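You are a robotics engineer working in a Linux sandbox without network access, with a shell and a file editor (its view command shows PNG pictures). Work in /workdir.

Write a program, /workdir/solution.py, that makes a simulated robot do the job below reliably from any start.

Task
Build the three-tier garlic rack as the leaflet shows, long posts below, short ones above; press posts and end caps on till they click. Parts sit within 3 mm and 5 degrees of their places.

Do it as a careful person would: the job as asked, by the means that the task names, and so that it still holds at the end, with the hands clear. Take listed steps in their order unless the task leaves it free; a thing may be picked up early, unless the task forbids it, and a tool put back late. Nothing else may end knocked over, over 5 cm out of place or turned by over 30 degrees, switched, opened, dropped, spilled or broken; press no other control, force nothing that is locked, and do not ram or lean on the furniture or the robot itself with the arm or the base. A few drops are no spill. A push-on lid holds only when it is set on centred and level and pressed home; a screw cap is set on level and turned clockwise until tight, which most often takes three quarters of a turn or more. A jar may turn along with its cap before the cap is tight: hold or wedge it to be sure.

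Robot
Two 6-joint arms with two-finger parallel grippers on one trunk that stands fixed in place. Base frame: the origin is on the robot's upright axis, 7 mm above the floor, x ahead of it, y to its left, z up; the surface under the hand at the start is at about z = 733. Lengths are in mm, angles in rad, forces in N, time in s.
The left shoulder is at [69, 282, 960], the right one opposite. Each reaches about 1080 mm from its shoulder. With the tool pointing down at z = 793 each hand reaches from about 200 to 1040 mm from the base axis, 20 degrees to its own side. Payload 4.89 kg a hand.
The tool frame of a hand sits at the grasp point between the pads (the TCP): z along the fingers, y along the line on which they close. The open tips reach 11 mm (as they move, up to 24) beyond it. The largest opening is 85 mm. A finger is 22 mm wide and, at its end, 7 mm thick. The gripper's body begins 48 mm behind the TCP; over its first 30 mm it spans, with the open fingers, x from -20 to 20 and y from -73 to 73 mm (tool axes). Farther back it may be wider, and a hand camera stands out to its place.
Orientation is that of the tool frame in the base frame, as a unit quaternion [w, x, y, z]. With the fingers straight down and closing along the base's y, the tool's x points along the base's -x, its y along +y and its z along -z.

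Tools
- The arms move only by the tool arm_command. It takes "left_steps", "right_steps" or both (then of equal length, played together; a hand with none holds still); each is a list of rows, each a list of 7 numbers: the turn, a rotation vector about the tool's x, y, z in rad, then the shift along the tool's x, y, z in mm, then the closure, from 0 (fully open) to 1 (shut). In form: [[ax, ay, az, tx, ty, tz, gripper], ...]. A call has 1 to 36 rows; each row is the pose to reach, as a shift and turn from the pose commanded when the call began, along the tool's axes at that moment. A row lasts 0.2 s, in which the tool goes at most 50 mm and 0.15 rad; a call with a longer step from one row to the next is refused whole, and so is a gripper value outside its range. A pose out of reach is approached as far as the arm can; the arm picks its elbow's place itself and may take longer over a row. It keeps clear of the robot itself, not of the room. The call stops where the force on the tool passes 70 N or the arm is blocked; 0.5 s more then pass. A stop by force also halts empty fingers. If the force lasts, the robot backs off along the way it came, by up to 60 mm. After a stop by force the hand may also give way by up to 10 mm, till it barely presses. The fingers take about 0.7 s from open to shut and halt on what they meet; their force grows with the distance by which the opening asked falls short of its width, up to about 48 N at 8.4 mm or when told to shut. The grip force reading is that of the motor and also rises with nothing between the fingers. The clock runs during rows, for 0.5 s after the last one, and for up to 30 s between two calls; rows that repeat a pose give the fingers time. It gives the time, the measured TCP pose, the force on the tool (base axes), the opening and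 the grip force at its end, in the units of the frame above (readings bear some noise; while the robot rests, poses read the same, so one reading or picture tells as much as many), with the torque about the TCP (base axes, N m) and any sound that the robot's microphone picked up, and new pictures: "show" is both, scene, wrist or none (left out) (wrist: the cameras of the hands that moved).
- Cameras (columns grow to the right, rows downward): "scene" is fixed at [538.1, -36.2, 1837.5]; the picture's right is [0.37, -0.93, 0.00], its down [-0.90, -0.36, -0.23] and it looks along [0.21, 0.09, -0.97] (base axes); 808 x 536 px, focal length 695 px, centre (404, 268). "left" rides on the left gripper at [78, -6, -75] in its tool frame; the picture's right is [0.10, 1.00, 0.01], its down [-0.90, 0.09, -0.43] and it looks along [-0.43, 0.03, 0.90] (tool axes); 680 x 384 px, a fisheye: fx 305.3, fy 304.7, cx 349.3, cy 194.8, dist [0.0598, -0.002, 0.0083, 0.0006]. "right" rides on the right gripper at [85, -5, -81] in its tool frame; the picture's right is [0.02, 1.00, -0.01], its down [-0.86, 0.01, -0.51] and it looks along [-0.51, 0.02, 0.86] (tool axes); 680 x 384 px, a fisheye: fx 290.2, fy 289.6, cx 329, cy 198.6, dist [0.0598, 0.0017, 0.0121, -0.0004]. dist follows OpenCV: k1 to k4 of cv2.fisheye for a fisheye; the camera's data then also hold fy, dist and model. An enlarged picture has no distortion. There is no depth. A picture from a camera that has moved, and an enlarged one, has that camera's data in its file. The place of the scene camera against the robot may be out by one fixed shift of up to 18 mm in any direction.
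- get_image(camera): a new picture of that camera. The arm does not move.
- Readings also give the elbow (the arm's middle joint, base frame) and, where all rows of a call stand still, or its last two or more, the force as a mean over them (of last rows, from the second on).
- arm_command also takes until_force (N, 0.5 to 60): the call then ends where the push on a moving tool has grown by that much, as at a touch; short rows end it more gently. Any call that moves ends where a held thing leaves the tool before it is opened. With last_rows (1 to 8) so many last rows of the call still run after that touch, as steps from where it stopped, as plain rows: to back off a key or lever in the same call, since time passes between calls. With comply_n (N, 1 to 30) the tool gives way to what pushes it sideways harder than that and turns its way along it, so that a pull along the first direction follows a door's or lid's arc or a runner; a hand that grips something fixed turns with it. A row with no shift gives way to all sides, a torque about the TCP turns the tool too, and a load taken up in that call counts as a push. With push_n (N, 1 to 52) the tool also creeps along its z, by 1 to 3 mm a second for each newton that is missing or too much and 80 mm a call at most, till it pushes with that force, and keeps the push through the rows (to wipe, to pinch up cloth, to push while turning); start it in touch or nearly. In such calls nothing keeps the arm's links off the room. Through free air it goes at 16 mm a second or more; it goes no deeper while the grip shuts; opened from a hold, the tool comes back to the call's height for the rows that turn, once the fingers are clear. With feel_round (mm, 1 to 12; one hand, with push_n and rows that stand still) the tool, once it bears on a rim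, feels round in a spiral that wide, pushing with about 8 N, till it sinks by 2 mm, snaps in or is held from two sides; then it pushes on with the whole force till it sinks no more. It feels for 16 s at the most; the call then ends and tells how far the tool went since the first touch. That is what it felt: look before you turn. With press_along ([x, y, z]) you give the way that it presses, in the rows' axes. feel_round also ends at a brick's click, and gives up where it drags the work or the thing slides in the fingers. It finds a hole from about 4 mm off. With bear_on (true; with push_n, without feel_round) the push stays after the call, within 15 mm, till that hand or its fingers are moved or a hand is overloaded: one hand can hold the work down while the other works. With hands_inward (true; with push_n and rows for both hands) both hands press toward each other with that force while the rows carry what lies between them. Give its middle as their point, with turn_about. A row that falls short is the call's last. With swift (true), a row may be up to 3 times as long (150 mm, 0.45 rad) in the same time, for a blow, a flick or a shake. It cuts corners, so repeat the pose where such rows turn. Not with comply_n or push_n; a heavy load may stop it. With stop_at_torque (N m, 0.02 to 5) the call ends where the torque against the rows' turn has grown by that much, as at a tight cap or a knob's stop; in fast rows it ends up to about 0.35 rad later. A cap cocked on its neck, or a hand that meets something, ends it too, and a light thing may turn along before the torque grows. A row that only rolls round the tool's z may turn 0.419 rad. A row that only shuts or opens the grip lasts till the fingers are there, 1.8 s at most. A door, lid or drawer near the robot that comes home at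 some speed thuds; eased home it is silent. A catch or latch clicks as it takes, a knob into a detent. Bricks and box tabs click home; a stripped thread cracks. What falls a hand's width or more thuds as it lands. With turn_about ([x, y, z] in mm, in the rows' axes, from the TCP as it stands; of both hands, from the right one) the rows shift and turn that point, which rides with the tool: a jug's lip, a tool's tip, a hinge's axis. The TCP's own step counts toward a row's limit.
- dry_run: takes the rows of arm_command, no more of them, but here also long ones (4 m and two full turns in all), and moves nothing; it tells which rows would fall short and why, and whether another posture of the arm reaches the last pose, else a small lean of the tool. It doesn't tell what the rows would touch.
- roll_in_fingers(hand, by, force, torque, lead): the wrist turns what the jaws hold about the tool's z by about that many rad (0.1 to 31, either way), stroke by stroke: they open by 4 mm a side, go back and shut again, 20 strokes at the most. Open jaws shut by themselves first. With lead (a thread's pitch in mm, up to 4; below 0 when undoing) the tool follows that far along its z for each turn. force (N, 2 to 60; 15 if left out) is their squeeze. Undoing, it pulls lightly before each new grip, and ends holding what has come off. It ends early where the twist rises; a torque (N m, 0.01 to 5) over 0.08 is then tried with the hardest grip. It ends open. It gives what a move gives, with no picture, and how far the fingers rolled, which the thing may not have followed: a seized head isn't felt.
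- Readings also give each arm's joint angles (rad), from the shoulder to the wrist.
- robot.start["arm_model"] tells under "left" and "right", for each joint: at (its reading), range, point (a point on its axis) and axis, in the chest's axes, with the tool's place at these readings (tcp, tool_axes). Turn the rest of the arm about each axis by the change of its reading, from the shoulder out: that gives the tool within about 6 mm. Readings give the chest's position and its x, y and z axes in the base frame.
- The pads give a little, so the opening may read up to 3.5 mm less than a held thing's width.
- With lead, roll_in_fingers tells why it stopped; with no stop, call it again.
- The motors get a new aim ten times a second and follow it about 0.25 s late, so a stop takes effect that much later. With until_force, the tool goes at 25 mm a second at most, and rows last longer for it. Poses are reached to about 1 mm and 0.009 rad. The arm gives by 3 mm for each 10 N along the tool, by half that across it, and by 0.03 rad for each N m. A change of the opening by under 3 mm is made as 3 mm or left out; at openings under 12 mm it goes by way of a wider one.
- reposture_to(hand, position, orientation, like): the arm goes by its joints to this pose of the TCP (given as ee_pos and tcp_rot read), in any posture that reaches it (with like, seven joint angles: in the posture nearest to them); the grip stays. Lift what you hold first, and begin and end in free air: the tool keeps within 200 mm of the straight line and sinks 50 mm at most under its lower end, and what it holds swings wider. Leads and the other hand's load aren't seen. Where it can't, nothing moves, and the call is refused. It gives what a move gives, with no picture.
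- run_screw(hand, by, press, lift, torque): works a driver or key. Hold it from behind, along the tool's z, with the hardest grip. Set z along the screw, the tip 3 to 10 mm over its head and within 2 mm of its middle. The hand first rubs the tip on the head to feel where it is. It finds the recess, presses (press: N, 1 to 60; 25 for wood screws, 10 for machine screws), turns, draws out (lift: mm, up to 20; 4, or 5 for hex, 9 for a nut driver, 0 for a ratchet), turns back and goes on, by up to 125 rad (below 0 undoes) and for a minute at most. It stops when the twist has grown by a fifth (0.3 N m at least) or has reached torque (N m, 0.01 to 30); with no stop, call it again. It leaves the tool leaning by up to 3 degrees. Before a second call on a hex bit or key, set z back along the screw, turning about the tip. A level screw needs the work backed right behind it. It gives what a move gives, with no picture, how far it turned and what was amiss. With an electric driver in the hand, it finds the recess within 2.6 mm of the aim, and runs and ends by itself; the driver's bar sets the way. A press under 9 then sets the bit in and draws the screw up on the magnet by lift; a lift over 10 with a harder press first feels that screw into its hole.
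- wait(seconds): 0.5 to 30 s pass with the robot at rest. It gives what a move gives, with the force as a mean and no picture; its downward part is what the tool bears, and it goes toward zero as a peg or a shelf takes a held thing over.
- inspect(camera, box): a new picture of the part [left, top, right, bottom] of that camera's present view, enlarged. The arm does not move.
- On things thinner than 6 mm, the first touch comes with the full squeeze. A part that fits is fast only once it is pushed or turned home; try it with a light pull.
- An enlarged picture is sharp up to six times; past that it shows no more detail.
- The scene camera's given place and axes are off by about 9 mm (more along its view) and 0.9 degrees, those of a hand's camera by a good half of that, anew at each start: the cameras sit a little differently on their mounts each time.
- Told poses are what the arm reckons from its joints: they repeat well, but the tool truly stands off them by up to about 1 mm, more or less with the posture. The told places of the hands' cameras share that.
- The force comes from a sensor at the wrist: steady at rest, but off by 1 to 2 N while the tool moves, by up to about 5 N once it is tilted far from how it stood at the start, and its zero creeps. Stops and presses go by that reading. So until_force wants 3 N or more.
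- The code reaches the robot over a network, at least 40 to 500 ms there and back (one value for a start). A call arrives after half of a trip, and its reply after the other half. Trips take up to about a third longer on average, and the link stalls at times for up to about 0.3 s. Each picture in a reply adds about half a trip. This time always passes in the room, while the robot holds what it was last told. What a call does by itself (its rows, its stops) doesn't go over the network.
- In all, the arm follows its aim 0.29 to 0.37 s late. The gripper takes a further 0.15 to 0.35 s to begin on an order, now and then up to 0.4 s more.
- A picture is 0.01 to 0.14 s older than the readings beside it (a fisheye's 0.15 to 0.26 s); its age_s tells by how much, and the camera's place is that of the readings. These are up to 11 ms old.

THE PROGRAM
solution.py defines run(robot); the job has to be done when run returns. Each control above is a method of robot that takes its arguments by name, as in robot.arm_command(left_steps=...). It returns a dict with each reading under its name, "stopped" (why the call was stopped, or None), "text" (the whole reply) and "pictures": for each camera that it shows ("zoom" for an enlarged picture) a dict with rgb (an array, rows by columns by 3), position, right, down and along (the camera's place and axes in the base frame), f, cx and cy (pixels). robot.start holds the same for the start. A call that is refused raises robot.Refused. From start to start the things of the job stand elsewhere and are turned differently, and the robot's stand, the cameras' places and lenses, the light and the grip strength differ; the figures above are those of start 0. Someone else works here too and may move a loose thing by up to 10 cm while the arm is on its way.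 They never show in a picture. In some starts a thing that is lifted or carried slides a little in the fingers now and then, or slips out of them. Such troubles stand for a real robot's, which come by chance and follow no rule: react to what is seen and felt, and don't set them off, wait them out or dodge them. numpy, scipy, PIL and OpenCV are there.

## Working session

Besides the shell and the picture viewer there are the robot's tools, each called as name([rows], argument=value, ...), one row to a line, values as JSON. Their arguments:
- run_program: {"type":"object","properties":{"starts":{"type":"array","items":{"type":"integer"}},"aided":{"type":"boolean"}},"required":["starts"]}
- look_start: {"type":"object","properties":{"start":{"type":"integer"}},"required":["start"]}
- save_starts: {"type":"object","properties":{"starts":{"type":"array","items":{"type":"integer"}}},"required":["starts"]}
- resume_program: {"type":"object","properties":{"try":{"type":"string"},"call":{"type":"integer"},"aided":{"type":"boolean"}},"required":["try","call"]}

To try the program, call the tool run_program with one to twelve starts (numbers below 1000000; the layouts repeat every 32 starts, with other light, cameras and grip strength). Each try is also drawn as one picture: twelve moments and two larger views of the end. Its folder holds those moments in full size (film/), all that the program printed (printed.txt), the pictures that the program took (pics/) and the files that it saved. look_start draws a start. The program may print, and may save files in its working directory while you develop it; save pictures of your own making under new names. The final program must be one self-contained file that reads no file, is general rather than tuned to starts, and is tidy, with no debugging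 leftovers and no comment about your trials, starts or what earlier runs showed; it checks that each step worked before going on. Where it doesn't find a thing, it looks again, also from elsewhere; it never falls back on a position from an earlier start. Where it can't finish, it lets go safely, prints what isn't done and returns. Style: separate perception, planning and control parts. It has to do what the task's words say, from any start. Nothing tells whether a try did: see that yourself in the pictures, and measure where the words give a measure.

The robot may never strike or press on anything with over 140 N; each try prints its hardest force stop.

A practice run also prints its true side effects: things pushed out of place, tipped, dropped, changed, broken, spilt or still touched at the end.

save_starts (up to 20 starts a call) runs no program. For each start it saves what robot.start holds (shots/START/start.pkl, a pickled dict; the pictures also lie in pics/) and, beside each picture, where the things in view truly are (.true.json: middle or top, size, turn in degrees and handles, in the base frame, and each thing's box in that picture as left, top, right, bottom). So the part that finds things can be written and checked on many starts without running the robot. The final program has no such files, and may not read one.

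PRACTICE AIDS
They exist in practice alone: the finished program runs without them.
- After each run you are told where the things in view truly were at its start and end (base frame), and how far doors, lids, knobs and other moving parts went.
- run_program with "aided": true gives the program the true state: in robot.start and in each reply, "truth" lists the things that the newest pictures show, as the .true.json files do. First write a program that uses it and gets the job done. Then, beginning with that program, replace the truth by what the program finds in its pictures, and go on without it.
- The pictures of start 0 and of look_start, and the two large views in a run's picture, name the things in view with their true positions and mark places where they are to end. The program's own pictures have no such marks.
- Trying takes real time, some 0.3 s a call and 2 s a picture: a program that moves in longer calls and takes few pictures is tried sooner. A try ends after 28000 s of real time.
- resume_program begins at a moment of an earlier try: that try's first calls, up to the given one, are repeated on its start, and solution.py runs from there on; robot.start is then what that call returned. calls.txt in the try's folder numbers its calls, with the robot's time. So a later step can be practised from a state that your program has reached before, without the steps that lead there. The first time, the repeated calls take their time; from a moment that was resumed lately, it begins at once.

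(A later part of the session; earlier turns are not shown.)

```bash
cd /workdir; cut -c1-250 $(ls -d runs/*/ | tail -1)log.txt | head -150
```

```text
[17 52] stock 3s 7 missing {} new 
[17 52] first world 8s (np.float64(734.6), np.float64(178.4), ['green', 'yellow', 'red'], {}) {'scene': array([-13.98,  -3.55,  -1.07,  -0.  ,   0.01,  -0.01]), 'left': array([-2.64, -5.47, -7.11, -0.01, -0.  , -0.01]), 'right': array([ 0.5 ,  0.17, 
[17 52]     g [832.8 -46.4 759.2] 0.96 | y [734.8 323.3 759.2] 0.99 | r [ 760.7 -351.1  759.2] 0.99 | l [729.2  38.1 779.5] 0.85 | l [835.1 117.7 779.5] 0.85 | l [ 821.1 -236.2  779.5] 0.83 | l [ 724.5 -173.2  779.5] 0.83 | s [767.4  91.7 767.7] 0.83
[17 52] CARRY left long post [ 725. -173.  780.] -> [915.   5. 774.] seat lean 20/20 camz -0.3 cost 0.1
[21 78]   refit table long post True d [-0.94 -1.13 -0.  ] tilt [-0. -0.  0.] sup [0.86 0.93] vs truth [-0.4 -0.3  1.5] tilt 0
[22 82]    cmd l {'until_force': 6.0} [722.6, -172.8, 805.3] F [-1.1, 0.8, 0.2] w 34.7  
[25 88]   refit free long post True d [-0.17 -0.3  -0.65] tilt [ 4. -0. -0.] sup [0.61 0.58] vs truth [-0.3 -0.2  0.1] tilt 1
[26 88]   rack True d [ 0.71 -0.61 -0.86] rot [-0.  2. -1.] sup [1.   0.58] vs truth [0.5 0.  1.2] tilt 0
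[26 88]   aim [913.85   4.81 844.75] w 19.3
[29 94]    cmd l {'until_force': 6.0} [914.2, 4.3, 846.7] F [-0.5, 1.0, 1.5] w 19.3  stopped in row 6 (left hand): the force on the tool changed by as much as was asked; the commanded pose now li
[30 96]    cmd l {'until_force': 28.0} [914.9, 4.0, 845.4] F [-1.0, 0.8, 3.7] w 19.3 snap stopped in row 7 (left hand): the force on the tool changed by as much as was asked; the commanded pose now li
[31 98] CARRY left long post [729.  38. 780.] -> [760.  16. 774.] seat lean 0/0 camz 0.0 cost 0.0
[33 101]   refit table long post True d [-0.45 -0.19  0.  ] tilt [-0. -0. -0.] sup [0.98 1.  ] vs truth [-0.2 -0.1  1.5] tilt 0
[34 106]    cmd l {'until_force': 6.0} [728.1, 37.3, 805.1] F [-0.1, -0.2, 0.4] w 35.3  
[37 111]   refit free long post True d [ 0.16 -0.55 -0.21] tilt [2. 1. 0.] sup [0.67 0.53] vs truth [-0.3 -0.4  0.8] tilt 0
[38 111]   rack True d [ 0.95 -0.25 -0.76] rot [ -0.  -2. -11.] sup [1.   0.45] vs truth [ 0.5 -0.2  1.2] tilt 0
[38 111]   aim [761.45  16.64 844.69] w 18.4
[41 116]    cmd l {'until_force': 6.0} [761.4, 16.3, 846.8] F [-0.3, -0.1, 1.0] w 18.4  stopped in row 6 (left hand): the force on the tool changed by as much as was asked; the commanded pose now li
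[42 118]    cmd l {'until_force': 28.0} [762.5, 16.4, 845.6] F [-1.3, -0.9, 2.1] w 18.4 snap stopped in row 6 (left hand): the force on the tool changed by as much as was asked; the commanded pose now li
[43 120] CARRY left long post [835. 118. 780.] -> [752. -97. 774.] seat lean 0/0 camz 0.0 cost 0.0
[45 123]   refit table long post True d [-0.08 -0.03  0.  ] tilt [-0. -0.  0.] sup [0.99 0.95] vs truth [-0.9 -0.3  1.5] tilt 0
[46 128]    cmd l {'until_force': 6.0} [835.3, 117.7, 805.5] F [-0.4, -0.5, -0.4] w 34.7  
[49 135]   refit free long post True d [-0.09  0.1  -0.25] tilt [-3. -3. -0.] sup [0.68 0.58] vs truth [-0.2  0.2  1.4] tilt 0
[50 135]   rack True d [ 1.34 -0.68 -0.17] rot [-2. -1. -1.] sup [0.94 0.55] vs truth [-0.2  0.1  1.2] tilt 0
[50 135]   aim [753.63 -97.67 845.5 ] w 18.7
[53 140]    cmd l {'until_force': 6.0} [753.3, -97.7, 847.1] F [0.0, -0.1, 1.8] w 18.7  stopped in row 6 (left hand): the force on the tool changed by as much as was asked; the commanded pose now li
[54 142]    cmd l {'until_force': 28.0} [754.0, -98.1, 845.8] F [-0.3, 0.2, 2.8] w 18.7 snap stopped in row 6 (left hand): the force on the tool changed by as much as was asked; the commanded pose now li
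[55 144] CARRY right long post [ 821. -236.  780.] -> [ 908. -111.  774.] seat lean 10/10 camz -0.2 cost 0.0
[58 156]   refit table long post True d [-0.09 -0.62 -0.  ] tilt [-0. -0.  0.] sup [0.94 1.  ] vs truth [-0.   1.2  1.5] tilt 0
[59 160]    cmd r {'until_force': 6.0} [820.1, -237.1, 804.7] F [0.0, 0.1, -0.2] w 35.3  
[62 166]   refit free long post True d [ 0.09 -0.07 -0.58] tilt [10. -0.  0.] sup [0.59 0.57] vs truth [0.2 0.4 0.4] tilt 0
[63 166]   rack True d [ 1.49  0.71 -0.44] rot [1. 0. 5.] sup [0.99 0.64] vs truth [0.3 0.8 1.2] tilt 0
[63 166]   aim [ 908.64 -110.43  845.36] w 18.7
[66 172]    cmd r {'until_force': 6.0} [908.6, -110.3, 846.1] F [-0.1, 0.3, 1.2] w 18.7  stopped in row 6 (right hand): the force on the tool changed by as much as was asked; the commanded pose now l
[67 174]    cmd r {'until_force': 28.0} [909.3, -110.3, 844.9] F [-1.4, -0.6, 3.2] w 18.7 snap stopped in row 7 (right hand): the force on the tool changed by as much as was asked; the commanded pose now l
[68 175] CARRY left yellow basket [735. 323. 759.] -> [837. -47. 855.] seat lean 10/10 camz -0.2 cost 0.0
[71 186]   refit table yellow basket True d [ 0.03  0.92 -0.  ] tilt [ 0. -0. -0.] sup [0.98 0.98] vs truth [-0.1  0.2  1.2] tilt 0
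[72 192]    cmd l {'until_force': 6.0} [699.0, 368.0, 769.4] F [0.3, -0.2, 0.6] w 25.2  
[75 200]   refit free yellow basket True d [ 0.31 -0.04 -0.89] tilt [ -3. -12.  -0.] sup [1.   0.32] vs truth [-0.3 -0.   1.1] tilt 0
[76 200]   rack True d [-0.39 -0.65  0.17] rot [-0. -0.  3.] sup [0.95 0.55] vs truth [-0.1  0.1  1.2] tilt 0
[76 200]   aim [840.11   9.45 889.8 ] w 3.6
[79 206]    cmd l {'until_force': 6.0} [840.5, 8.9, 891.0] F [-0.4, 0.9, 0.8] w 3.6  stopped in row 7 (left hand): the force on the tool changed by as much as was asked; the commanded pose now li
[80 208] CARRY left short post [ 703. -120.  768.] -> [919.   3. 895.] seat lean 20/20 camz -0.3 cost 0.2
[82 211]   refit table short post True d [-0.84 -0.94  0.  ] tilt [-0. -0.  0.] sup [0.89 1.  ] vs truth [-0.5 -0.5  1.7] tilt 0
[83 219]    cmd l {'until_force': 6.0} [701.9, -118.9, 781.2] F [-0.1, 0.8, 0.4] w 34.7  
[86 226]   refit free short post True d [-0.93 -0.11  0.14] tilt [-15.  11.  -0.] sup [0.47 0.49] vs truth [-2.4  0.2  1.6] tilt 1
[87 226]   rack True d [ 1.09 -0.56  0.37] rot [-1.  2. -6.] sup [1.   0.56] vs truth [-0.  -0.4  0.4] tilt 0
[87 226]   aim [920.59   1.86 941.62] w 18.0
[90 231]    cmd l {'until_force': 6.0} [921.0, 1.6, 943.3] F [-0.9, 1.1, -0.2] w 18.0 snap stopped in row 6 (left hand): the force on the tool changed by as much as was asked; the commanded pose now li
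[91 233] CARRY right short post [797. 124. 768.] -> [ 911. -112.  895.] seat lean 10/10 camz -0.2 cost 0.0
[94 246]   refit table short post True d [-0.41  1.14 -0.  ] tilt [ 0. -0.  0.] sup [0.86 1.  ] vs truth [-0.2  1.2  1.7] tilt 0
[95 253]    cmd r {'until_force': 6.0} [796.5, 124.9, 782.2] F [-0.8, 0.4, 0.2] w 35.3  
[98 259]   refit free short post True d [-0.14  0.18 -1.36] tilt [5. 0. 0.] sup [0.59 0.52] vs truth [-0.5  1.4  0.4] tilt 1
[99 259]   rack True d [1.51 1.   0.86] rot [  1.   0. -12.] sup [1.   0.54] vs truth [-0.5  0.6  0.4] tilt 0
[99 259]   aim [ 910.56 -111.96  943.99] w 19.3
[102 264]    cmd r {'until_force': 6.0} [910.4, -111.7, 945.1] F [-0.7, 0.1, 1.5] w 19.3  stopped in row 6 (right hand): the force on the tool changed by as much as was asked; the commanded pose now l
[103 266]    cmd r {'until_force': 28.0} [910.9, -111.8, 943.8] F [-0.8, 0.1, 2.8] w 19.3 snap stopped in row 7 (right hand): the force on the tool changed by as much as was asked; the commanded pose now l
[104 268] CARRY right short post [767.  92. 768.] -> [768.  17. 895.] seat lean 0/0 camz -0.0 cost 0.0
[106 272]   refit table short post True d [-0.08  1.3  -0.  ] tilt [ 0. -0.  0.] sup [0.97 1.  ] vs truth [-0.7  1.   1.7] tilt 0
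[107 280]    cmd r {'until_force': 6.0} [766.9, 93.3, 782.5] F [0.0, 0.6, 0.7] w 35.3  
[110 285]   refit free short post True d [-0.13 -0.11 -1.79] tilt [-1. -1. -0.] sup [0.77 0.46] vs truth [0.1 0.8 1. ] tilt 1
[111 285]   rack True d [-0.65  0.83  0.73] rot [ 0. -1.  1.] sup [1.   0.59] vs truth [-0.2  1.4  0.4] tilt 0
[111 285]   aim [766.97  17.69 944.35] w 18.4
[114 290]    cmd r {'until_force': 6.0} [767.4, 17.3, 945.4] F [-0.2, 0.3, 2.0] w 18.4  stopped in row 6 (right hand): the force on the tool changed by as much as was asked; the commanded pose now l
[115 292]    cmd r {'until_force': 28.0} [767.7, 17.9, 944.1] F [-1.2, 0.1, 3.4] w 18.4 snap stopped in row 7 (right hand): the force on the tool changed by as much as was asked; the commanded pose now l
[116 294] CARRY right short post [ 662. -248.  768.] -> [756. -96. 895.] seat lean 0/0 camz 0.0 cost 0.0
[118 298]   refit table short post True d [-0.5  -0.52 -0.  ] tilt [-0. -0.  0.] sup [1. 1.] vs truth [-0.2  1.1  1.7] tilt 0
[119 306]    cmd r {'until_force': 6.0} [661.6, -249.1, 781.9] F [-0.2, 0.3, 1.0] w 34.7  
[122 312]   refit free short post True d [ 0.53  0.17 -1.6 ] tilt [ 6. -3. -0.] sup [0.84 0.47] vs truth [ 0.1  0.6 -0.1] tilt 1
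[123 312]   rack True d [ 0.51 -0.33  0.98] rot [-1. -0. -2.] sup [1.  0.4] vs truth [-0.6  1.1  0.4] tilt 0
[123 312]   aim [755.5  -95.97 944.49] w 18.7
[126 317]    cmd r {'until_force': 6.0} [755.2, -96.1, 944.7] F [-0.3, 0.7, 1.4] w 18.7  stopped in row 6 (right hand): the force on the tool changed by as much as was asked; the commanded pose now l
[127 319]    cmd r {'until_force': 28.0} [755.4, -96.0, 943.7] F [0.5, 0.5, 3.8] w 18.7 snap stopped in row 6 (right hand): the force on the tool changed by as much as was asked; the commanded pose now l
[128 321] CARRY right red basket [ 761. -351.  759.] -> [839. -47. 951.] seat lean 0/0 camz 0.0 cost 0.0
[130 325]   refit table red basket True d [ 0.11 -0.99  0.  ] tilt [ 0. -0. -0.] sup [1. 1.] vs truth [0.8 1.  1.2] tilt 0
[131 335]    cmd r {'until_force': 6.0} [806.4, -387.5, 767.8] F [0.1, 0.3, 1.1] w 25.2  
[134 342]   refit free red basket True d [-0.41 -0.11 -1.27] tilt [ 2.  4. -0.] sup [1.   0.34] vs truth [-0.6  0.6  0.3] tilt 1
[135 342]   rack True d [0.21 0.17 1.13] rot [ 2. -0. -1.] sup [1.   0.43] vs truth [-0.4  1.2  0.4] tilt 0
[135 342]   aim [ 834.15 -103.63  986.57] w 3.6
[138 348]    cmd r {'until_force': 6.0} [833.9, -104.0, 987.0] F [-1.1, 0.2, -0.8] w 3.6  stopped in row 7 (right hand): the force on the tool changed by as much as was asked; the commanded pose now l
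[139 350] CARRY left cap [621. -55. 744.] -> [923.   2. 991.] seat lean 30/30 camz -0.5 cost 0.4
[142 362]   refit table cap True d [-1.59 -0.51  0.  ] tilt [-0. -0.  0.] sup [0.77 1.  ] vs truth [-1.3 -0.   1.4] tilt 0
[143 368]    cmd l {'until_force': 6.0} [612.7, -50.2, 763.8] F [-0.5, 1.0, 0.8] w 37.6  
[146 375]   refit free cap False d [0. 0. 0.] tilt [0. 0. 0.] sup [0.08 0.7 ] vs truth [-0.4 -0.1  1.3] tilt 1
[147 375]   rack True d [ 0.88 -1.15  1.44] rot [-1.  2. -5.] sup [0.99 0.58] vs truth [ 0.4  0.1 -1.1] tilt 0
[147 375]   aim [ 916.89    5.64 1021.6 ] w 20.0
[150 381]    cmd l {'until_force': 6.0} [916.9, 6.0, 1023.8] F [-0.5, 1.4, 1.4] w 20.0  stopped in row 6 (left hand): the force on the tool changed by as much as was asked; the commanded pose now li
[151 383]    cmd l {'until_force': 28.0} [916.7, 6.6, 1022.4] F [-2.1, 1.0, 3.3] w 20.0 snap stopped in row 7 (left hand): the force on the tool changed by as much as was asked; the commanded pose now li
[152 385] CARRY left cap [684. 121. 744.] -> [769.  17. 991.] seat lean 10/10 camz -0.2 cost 0.1
[154 389]   refit table cap True d [-0.8   0.38 -0.  ] tilt [-0. -0.  0.] sup [0.83 1.  ] vs truth [-1.  -0.3  1.4] tilt 0
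[155 396]    cmd l {'until_force': 6.0} [679.7, 122.2, 763.5] F [-0.2, 0.4, 0.2] w 37.3  
[158 402]   refit free cap True d [-0.42 -0.17 -1.47] tilt [ 19. -23.  -1.] sup [0.86 0.69] vs truth [-1.1  0.2  0.4] tilt 1
[159 402]   rack True d [-0.13  0.16  0.85] rot [ 1. -1. -2.] sup [1.   0.56] vs truth [-0.7  0.3 -1.1] tilt 0
[159 402]   aim [ 766.87   20.19 1021.86] w 20.0
[162 407]    cmd l {'until_force': 6.0} [766.7, 20.6, 1023.7] F [-0.5, 0.7, 2.2] w 20.0  stopped in row 6 (left hand): the force on the tool changed by as much as was asked; the commanded pose now li
[163 409]    cmd l {'until_force': 28.0} [766.7, 20.5, 1022.3] F [-2.0, 0.4, 3.5] w 20.0 snap stopped in row 7 (left hand): the force on the tool changed by as much as was asked; the commanded pose now li
[164 411] CARRY right cap [ 664. -103.  744.] -> [ 912. -113.  991.] seat lean 20/20 camz -0.3 cost 0.2
[167 422]   refit table cap True d [-1.03 -0.05  0.  ] tilt [ 0. -0.  0.] sup [0.87 1.  ] vs truth [-0.2  0.7  1.4] tilt 0
[168 428]    cmd r {'until_force': 6.0} [657.7, -105.1, 764.1] F [-0.3, 0.9, 0.0] w 36.7  
[171 435]   refit free cap False d [0. 0. 0.] tilt [0. 0. 0.] sup [0.08 0.72] vs truth [-0.4  0.5  1.5] tilt 0
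[172 435]   rack True d [1.16 0.28 1.75] rot [ 2. -1.  1.] sup [1.  0.5] vs truth [ 0.5  0.5 -1.1] tilt 0
[172 435]   aim [ 907.61 -114.56 1022.08] w 20.9
[175 440]    cmd r {'until_force': 6.0} [908.2, -114.3, 1024.7] F [-0.2, 0.6, 0.5] w 20.9  stopped in row 6 (right hand): the force on the tool changed by as much as was asked; the commanded pose now l
[176 442]    cmd r {'until_force': 28.0} [907.8, -114.7, 1023.3] F [-1.9, 0.4, 2.5] w 20.9 snap stopped in row 7 (right hand): the force on the tool changed by as much as was asked; the commanded pose now l
[177 444] CARRY right cap [646.  -2. 744.] -> [758. -96. 991.] seat lean 10/10 camz -0.2 cost 0.1
[179 448]   refit table cap True d [-1.03  0.57 -0.  ] tilt [ 0. -0.  0.] sup [0.91 1.  ] vs truth [-0.7  0.4  1.4] tilt 0
[180 457]    cmd r {'until_force': 6.0} [643.3, -3.0, 763.0] F [0.3, 0.1, -0.1] w 37.6  
[183 463]   refit free cap True d [-0.62 -0.7  -0.76] tilt [25. 19. -1.] sup [0.82 0.71] vs truth [-0.8  0.7  1.2] tilt 0
[184 463]   rack True d [-0.45  0.08  1.5 ] rot [ 2. -2.  2.] sup [1.  0.5] vs truth [ 0.   0.6 -1.1] tilt 0
[184 463]   aim [ 755.36  -97.88 1021.61] w 20.9
[187 468]    cmd r {'until_force': 6.0} [754.9, -97.9, 1023.4] F [-0.7, 0.6, 1.7] w 20.9  stopped in row 6 (right hand): the force on the tool changed by as much as was asked; the commanded pose now l
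[188 470]    cmd r {'until_force': 28.0} [754.8, -98.0, 1021.8] F [-0.5, 0.8, 2.8] w 20.9 snap stopped in row 7 (right hand): the force on the tool changed by as much as was asked; the commanded pose now l
[190 477] PRINT []
```

```bash
cd /workdir && wc -l src/*.py dev/trace.py && cat src/a_model.py
```

```text
  382 src/a_model.py
  276 src/b_fit.py
  228 src/c_find.py
  114 src/d_world.py
  435 src/e_plan.py
  136 src/f_control.py
  201 src/g_job.py
   70 dev/trace.py
 1842 total
"""Builds the three-tier garlic rack shown on the leaflet.

Parts of this file: the model of the things, perception, planning, control and the job itself.
Lengths are in mm, angles in rad and forces in N, all in the base frame unless said otherwise.
"""
from dataclasses import dataclass
from functools import lru_cache

import cv2
import numpy as np
from scipy.optimize import linear_sum_assignment
from scipy.spatial import ConvexHull
from scipy.spatial.transform import Rotation

# ======================================================================================
# Model: geometry and the shapes of the things
# ======================================================================================

UP = np.array([0.0, 0.0, 1.0])
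SIDES = ("left", "right")
COLOURS = ("green", "yellow", "red")
POSTS = ("long post", "short post")
PARTS = (*POSTS, "cap")

# Proportions of the kit at scale 1. The scale itself is measured at every start.
PITCH_X, PITCH_Y = 164.0, 120.0
BOSS_RADIUS, BOSS_HEIGHT = 12.0, 41.9
WALL_HALF, WALL_TOP, FLOOR_TOP = 2.0, 41.3, 4.0
PEG_RADIUS, PEG_HEIGHT, PEG_TIP_RADIUS, PEG_TIP_HEIGHT = 4.05, 9.9, 2.8, 2.0
POST_RADIUS, LONG_POST, SHORT_POST = 10.05, 84.8, 59.8
CAP_RADIUS, CAP_HEIGHT, CAP_TOP_RADIUS, CAP_SHOULDER = 11.0, 20.8, 7.15, 15.5
SHEET_WIDTH, SHEET_HEIGHT, SHEET_LEAN = 425.0, 308.0, 0.524
CORNERS = np.array([[1, 1], [-1, 1], [-1, -1], [1, -1]])


def unit(v):
    v = np.asarray(v, float)
    return v / np.maximum(np.linalg.norm(v, axis=-1, keepdims=True), 1e-12)


def turn(vector):
    """Rotation matrix (or matrices) of a rotation vector."""
    return Rotation.from_rotvec(vector).as_matrix()


def turn_vector(matrix):
    return Rotation.from_matrix(matrix).as_rotvec()


def yawed(angle):
    return turn(np.multiply.outer(angle, UP))


def angle_between(a, b):
    return np.arccos(np.clip(np.sum(unit(a) * unit(b), axis=-1), -1.0, 1.0))


def pose_of(position, axes):
    """Homogeneous matrix (or matrices) of a frame."""
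    pose = np.zeros(np.broadcast_shapes(np.shape(position)[:-1], np.shape(axes)[:-2]) + (4, 4))
    pose[..., :3, :3], pose[..., :3, 3], pose[..., 3, 3] = axes, position, 1
    return pose


def shifted(pose, shift):
    return pose_of(pose[..., :3, 3] + shift, pose[..., :3, :3])


def placed(pose, points):
    """Points given in a frame (or in each of several), in the base frame."""
    return points @ np.swapaxes(pose[..., :3, :3], -1, -2) + pose[..., None, :3, 3]


class Shape:
    """A solid of upright cones (x, y, z0, z1, r0, r1) and boxes (low corner, high corner)."""

    def __init__(self, cones=(), boxes=(), lines=()):
        self.cones = np.array(cones, float).reshape(-1, 6)
        self.boxes = np.array(boxes, float).reshape(-1, 2, 3)
        self.lines = np.array(lines, float).reshape(-1, 2, 3)
        extremes = [self.boxes.reshape(-1, 3)]
        for x, y, z0, z1, r, _ in self.cones:
            extremes.append([[x - r, y - r, z0], [x + r, y + r, z1]])
        extremes = np.vstack(extremes)
        self.low, self.high = extremes.min(0), extremes.max(0)
        self.middle = (self.low + self.high) / 2
        self.reach = np.linalg.norm(self.high - self.low) / 2

    def first_hit(self, eye, rays):
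        """Multiple of each ray at which it enters the solid; inf where it misses."""
        best = np.full(len(rays), np.inf)
        rays = np.where(np.abs(rays) < 1e-9, 1e-9, rays)
        if len(self.boxes):
            ends = (self.boxes - eye)[None] / rays[:, None, None, :]
            enter, leave = ends.min(2).max(2), ends.max(2).min(2)
            best = np.where((enter < leave) & (enter > 0), enter, np.inf).min(1)
        if len(self.cones):
            x, y, z0, z1, r0, r1 = self.cones.T
            dx, dy, dz = rays.T[:, :, None]
            ox, oy, slope = eye[0] - x, eye[1] - y, (r1 - r0) / (z1 - z0)
            radius = r0 + slope * (eye[2] - z0)
            a = dx * dx + dy * dy - (slope * dz) ** 2 + 1e-12
            b = ox * dx + oy * dy - radius * slope * dz
            square = b * b - a * (ox * ox + oy * oy - radius * radius)
            for sign, z, r in ((-1, z0, r0), (1, z1, r1)):
                side = (sign * np.sqrt(np.abs(square)) - b) / a
                height = eye[2] + side * dz
                side = np.where((square > 0) & (height > z0) & (height < z1) & (side > 0), side, np.inf)
                end = (z - eye[2]) / dz
                end = np.where(((ox + end * dx) ** 2 + (oy + end * dy) ** 2 < r * r) & (end > 0), end, np.inf)
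                best = np.minimum(best, np.minimum(side, end).min(1))
        return best

    def distance(self, points):
        """Distance of points from the solid, negative inside it."""
        best = np.full(len(points), np.inf)
        for low, high in self.boxes:
            gap = np.maximum(low - points, points - high)
            best = np.minimum(best, np.linalg.norm(np.maximum(gap, 0), axis=1) + np.minimum(gap.max(1), 0))
        for x, y, z0, z1, r, _ in self.cones:
            across = np.hypot(points[:, 0] - x, points[:, 1] - y) - r
            along = np.maximum(z0 - points[:, 2], points[:, 2] - z1)
            outside = np.hypot(np.maximum(across, 0), np.maximum(along, 0))
            best = np.minimum(best, outside + np.minimum(np.maximum(across, along), 0))
        return best

    def edges(self, eye):
        """Points on rims and outlines, their tangents and, on the rims of top faces, the way off the face."""
        rows = []
        for x, y, z0, z1, r0, r1 in self.cones:
            angles = np.linspace(0, 2 * np.pi, 32 if r0 > 6 else 12, endpoint=False)
            out = np.column_stack([np.cos(angles), np.sin(angles), 0 * angles])
            covered = np.any((np.abs(self.cones[:, 2] - z1) < 0.01) & (np.abs(self.cones[:, 4] - r1) < 0.01))
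            rows.append(np.hstack([[x, y, z1] + r1 * out, np.cross(UP, out), out * (not covered and r0 > 6)]))
            if z0 == 0:
                rows.append(np.hstack([[x, y, z0] + r0 * out, np.cross(UP, out), 0 * out]))
            radius = r0 + (r1 - r0) * (eye[2] - z0) / (z1 - z0)
            span = np.hypot(eye[0] - x, eye[1] - y)
            if span > abs(radius):
                for sign in (-1, 1):
                    angle = np.arctan2(eye[1] - y, eye[0] - x) + sign * np.arccos(radius / span)
                    way = np.array([np.cos(angle), np.sin(angle), 0])
                    rows.append(self._along([x, y, z0] + r0 * way, [x, y, z1] + r1 * way, 3.3))
        rows += [self._along(a, b, 5.3) for a, b in self.lines]
        rows = np.vstack(rows)
        return rows[:, :3], rows[:, 3:6], rows[:, 6:]

    @staticmethod
    def _along(a, b, step):
        count = int(np.linalg.norm(b - a) / step) + 1
        points = a + np.outer((np.arange(count) + 0.5) / count, b - a)
        return np.hstack([points, np.tile(unit(b - a), (count, 1)), 0 * points])


def pegged(x, y, radius, height):
    """Cones of a cylinder with a peg on top."""
    neck = height + PEG_HEIGHT - PEG_TIP_HEIGHT
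    return [(x, y, 0, height, radius, radius), (x, y, height, neck, PEG_RADIUS, PEG_RADIUS),
            (x, y, neck, height + PEG_HEIGHT, PEG_RADIUS, PEG_TIP_RADIUS)]


def basket_shape():
    half = np.array([PITCH_X, PITCH_Y]) / 2
    cones = [cone for corner in CORNERS * half for cone in pegged(*corner, BOSS_RADIUS, BOSS_HEIGHT)]
    boxes, lines = [([*-half, 0], [*half, FLOOR_TOP])], []
    for out in np.array([[1, 0], [-1, 0], [0, 1], [0, -1]]):
        along = np.abs(out[::-1])
        outer, inner = out * (half + WALL_HALF), out * (half - WALL_HALF)
        ends = np.array([[*(outer + along * half), WALL_TOP], [*(inner - along * half), 0]])
        boxes.append((ends.min(0), ends.max(0)))
        free = along * (half - BOSS_RADIUS)
        lines += [([*(outer - free), z], [*(outer + free), z]) for z in (0, WALL_TOP)]
    return Shape(cones, boxes, lines)


@lru_cache(None)
def shape_of(kind):
    if kind == "basket":
        return basket_shape()
    if kind == "cap":
        return Shape([(0, 0, 0, CAP_SHOULDER, CAP_RADIUS, CAP_RADIUS),
                      (0, 0, CAP_SHOULDER, CAP_HEIGHT, CAP_RADIUS, CAP_TOP_RADIUS)])
    if kind == "leaflet":  # the room that the sheet and its prop take up
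        return Shape(boxes=[([-6, -SHEET_WIDTH / 2 - 6, -10], [200, SHEET_WIDTH / 2 + 30, SHEET_HEIGHT + 15])])
    if kind == "sheet":
        rim = [[0, y * SHEET_WIDTH / 2, (z + 1) * SHEET_HEIGHT / 2] for y, z in CORNERS]
        return Shape(boxes=[(rim[2], np.add(rim[0], [0.5, 0, 0]))], lines=[(rim[i - 1], rim[i]) for i in range(4)])
    return Shape(pegged(0, 0, POST_RADIUS, LONG_POST if kind == "long post" else SHORT_POST))


@lru_cache(None)
def finger_shape(opening, margin):
    """What the fingers hide from the hand's camera, in the tool frame."""
    half, drop = opening / 2, finger_drop(opening)
    blocks = [([-11, half, -27 + drop], [11, half + 8, 11 + drop]),
              ([-11, half + 6, -27 + drop], [11, half + 15, -6 + drop]),
              ([-18, half, -47 + drop], [18, half + 33, -25 + drop]),
              ([-20, half / 2, -90], [20, 73, -40 + drop]),
              ([-36, 0, -90], [36, 73, -60])]
    boxes = []
    for block in np.array(blocks):
        for ends in (block, block * [1, -1, 1]):
            boxes.append((ends.min(0) - margin, ends.max(0) + margin))
    return Shape(boxes=boxes)


def finger_drop(opening):
    """How much farther the fingers reach at this opening than when fully open."""
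    return np.sqrt(57.5 ** 2 - (opening / 2 - 5.7) ** 2) - 44.3


class Thing:
    """A shape with a pose. The origin of a part is the middle of its foot, and its z is its axis."""

    def __init__(self, kind, position, axes=None, scale=1.0, colour="white", shape=None):
        self.kind, self.colour, self.scale = kind, colour, scale
        self.position = np.array(position, float)
        self.axes = np.eye(3) if axes is None else np.array(axes, float)
        self.shape = shape or shape_of(kind)

    @property
    def name(self):
        return f"{self.colour} basket" if self.kind == "basket" else self.kind

    @property
    def pose(self):
        return pose_of(self.position, self.axes)

    @pose.setter
    def pose(self, pose):
        self.position, self.axes = pose[:3, 3].copy(), pose[:3, :3].copy()

    @property
    def upright(self):
        return self.axis[2] > 0.9

    @property
    def middle(self):
        return self.to_world(self.shape.middle)

    @property
    def axis(self):
        return self.axes[:, 2]

    @property
    def reach(self):
        return self.scale * self.shape.reach

    @property
    def radius(self):
        return self.scale * self.shape.cones[0, 4]

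    @property
    def body_height(self):
        """Height of the cylinder that the fingers can hold and that the next part sits on."""
        return self.scale * self.shape.cones[0, 3]

    def copy(self):
        return Thing(self.kind, self.position, self.axes, self.scale, self.colour, self.shape)

    def to_world(self, points):
        return self.position + self.scale * np.asarray(points) @ self.axes.T

    def to_own(self, points):
        return (np.asarray(points) - self.position) @ self.axes / self.scale

    def first_hit(self, eye, points):
        """Share of the way from the eye to each point at which this thing is met."""
        rays, toward = points - eye, self.middle - eye
        near = toward @ toward - (unit(rays) @ toward) ** 2 < self.reach ** 2
        hits = np.full(len(rays), np.inf)
        if near.any():
            hits[near] = self.shape.first_hit(self.to_own(eye), rays[near] @ self.axes / self.scale)
        return hits

    def distance(self, points):
        return self.scale * self.shape.distance(self.to_own(points))

    def balls(self):
        """Centres and radii of balls that roughly fill the thing."""
        if self.kind == "basket":
            centres = [(x, y, z) for x in np.linspace(-0.5, 0.5, 9) * PITCH_X
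                       for y in np.linspace(-0.5, 0.5, 7) * PITCH_Y for z in (BOSS_RADIUS,)]
        else:
            radius = self.radius / self.scale
            centres = np.outer(np.linspace(radius, self.shape.high[2] - radius, 6), UP)
        return self.to_world(centres), np.full(len(centres), self.radius)

    def surroundings(self, margin):
        """Corners of a box round the thing."""
        half = (self.shape.high - self.shape.low) / 2 + margin / self.scale * np.where(np.abs(self.axes[2]) > 0.9, 0.15, 1)
        return self.to_world(self.shape.middle + half * [(x, y, z) for x, y in CORNERS for z in (-1, 1)])

    def move_onto(self, goal):
        """The least motion that lays this thing on the goal, given its symmetry."""
        if self.kind == "basket":
            flip = np.sign(self.axes[:, 0] @ goal.axes[:, 0])
            axes = goal.axes * [flip, flip, 1]
        else:
            axes = turn(unit(np.cross(self.axis, goal.axis)) * angle_between(self.axis, goal.axis)) @ self.axes
        return pose_of(goal.position, axes) @ np.linalg.inv(self.pose)


class Balls:
    """A body made of balls, as which the robot's links hide things and stand in the way."""

    def __init__(self, centres, radii):
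        self.centres, self.radii = centres, radii
        self.middle = centres.mean(0)
        self.reach = np.max(np.linalg.norm(centres - self.middle, axis=1) + radii)

    def first_hit(self, eye, points):
        length = np.linalg.norm(points - eye, axis=1, keepdims=True)
        along = (points - eye) / length @ (self.centres - eye).T
        met = (np.sum((self.centres - eye) ** 2, axis=1) - along ** 2 < self.radii ** 2) & (along > 0)
        return np.where(met, along / length, np.inf).min(1)

    def distance(self, points):
        return (np.linalg.norm(points[:, None] - self.centres, axis=2) - self.radii).min(1)



class Rack:
    """The places of the leaflet's rack on a site, step by step, and which of them are filled."""

    def __init__(self, site, order):
        self.steps, self.built = [], []
        foot = site.position
        for colour, kind in zip(order, PARTS):
            basket = Thing("basket", foot, site.axes, site.scale, colour)
            parts = [Thing(kind, basket.to_world([*corner, BOSS_HEIGHT]), site.axes, site.scale)
                     for corner in CORNERS * [PITCH_X / 2, PITCH_Y / 2]]
            self.steps += [[basket], parts]
            foot = foot + (basket.body_height + parts[0].body_height) * UP
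        self.base = self.steps[0][0]
        self.places = [place for step in self.steps for place in step]

    def open_places(self):
        """The empty places of the first step that isn't done."""
        steps = ([place for place in step if place not in self.built] for step in self.steps)
        return next((step for step in steps if step), [])

    def step_of(self, thing):
        return next(step for step in self.steps if step[0].name == thing.name)

    def built_before(self, thing):
        """What stands of the rack when this thing's turn comes."""
        earlier = self.places[:self.places.index(self.step_of(thing)[0])]
        return earlier + [place for place in self.built if place not in earlier]

    def top(self):
        """The highest basket that is built in, and the parts on it."""
        return self.built[max(i for i, place in enumerate(self.built) if place.kind == "basket"):]

    def follow(self, place, seen):
        """Slides and turns the rack on the table so that one of its baskets is where it is seen."""
        way = place.move_onto(seen)[:3, 0]
        spin = yawed(np.arctan2(way[1], way[0]))
        move = pose_of((seen.position - spin @ place.position) * [1, 1, 0], spin)
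        for member in self.places:
            member.pose = move @ member.pose


@dataclass
class World:
    """What is known of the table and the things on it."""
    ground: float
    scale: float
    leaflet: Thing
    order: list
    loose: list
    outline: np.ndarray = None
    rack: Rack = None

    @property
    def things(self):
        return [*self.loose, *(self.rack.built if self.rack else []), self.leaflet]

    def inset(self, points):
        """How far points lie inside the part of the table that is known to bear things."""
        return -(points[..., :2] @ self.outline[:, :2].T + self.outline[:, 2]).max(-1)
```

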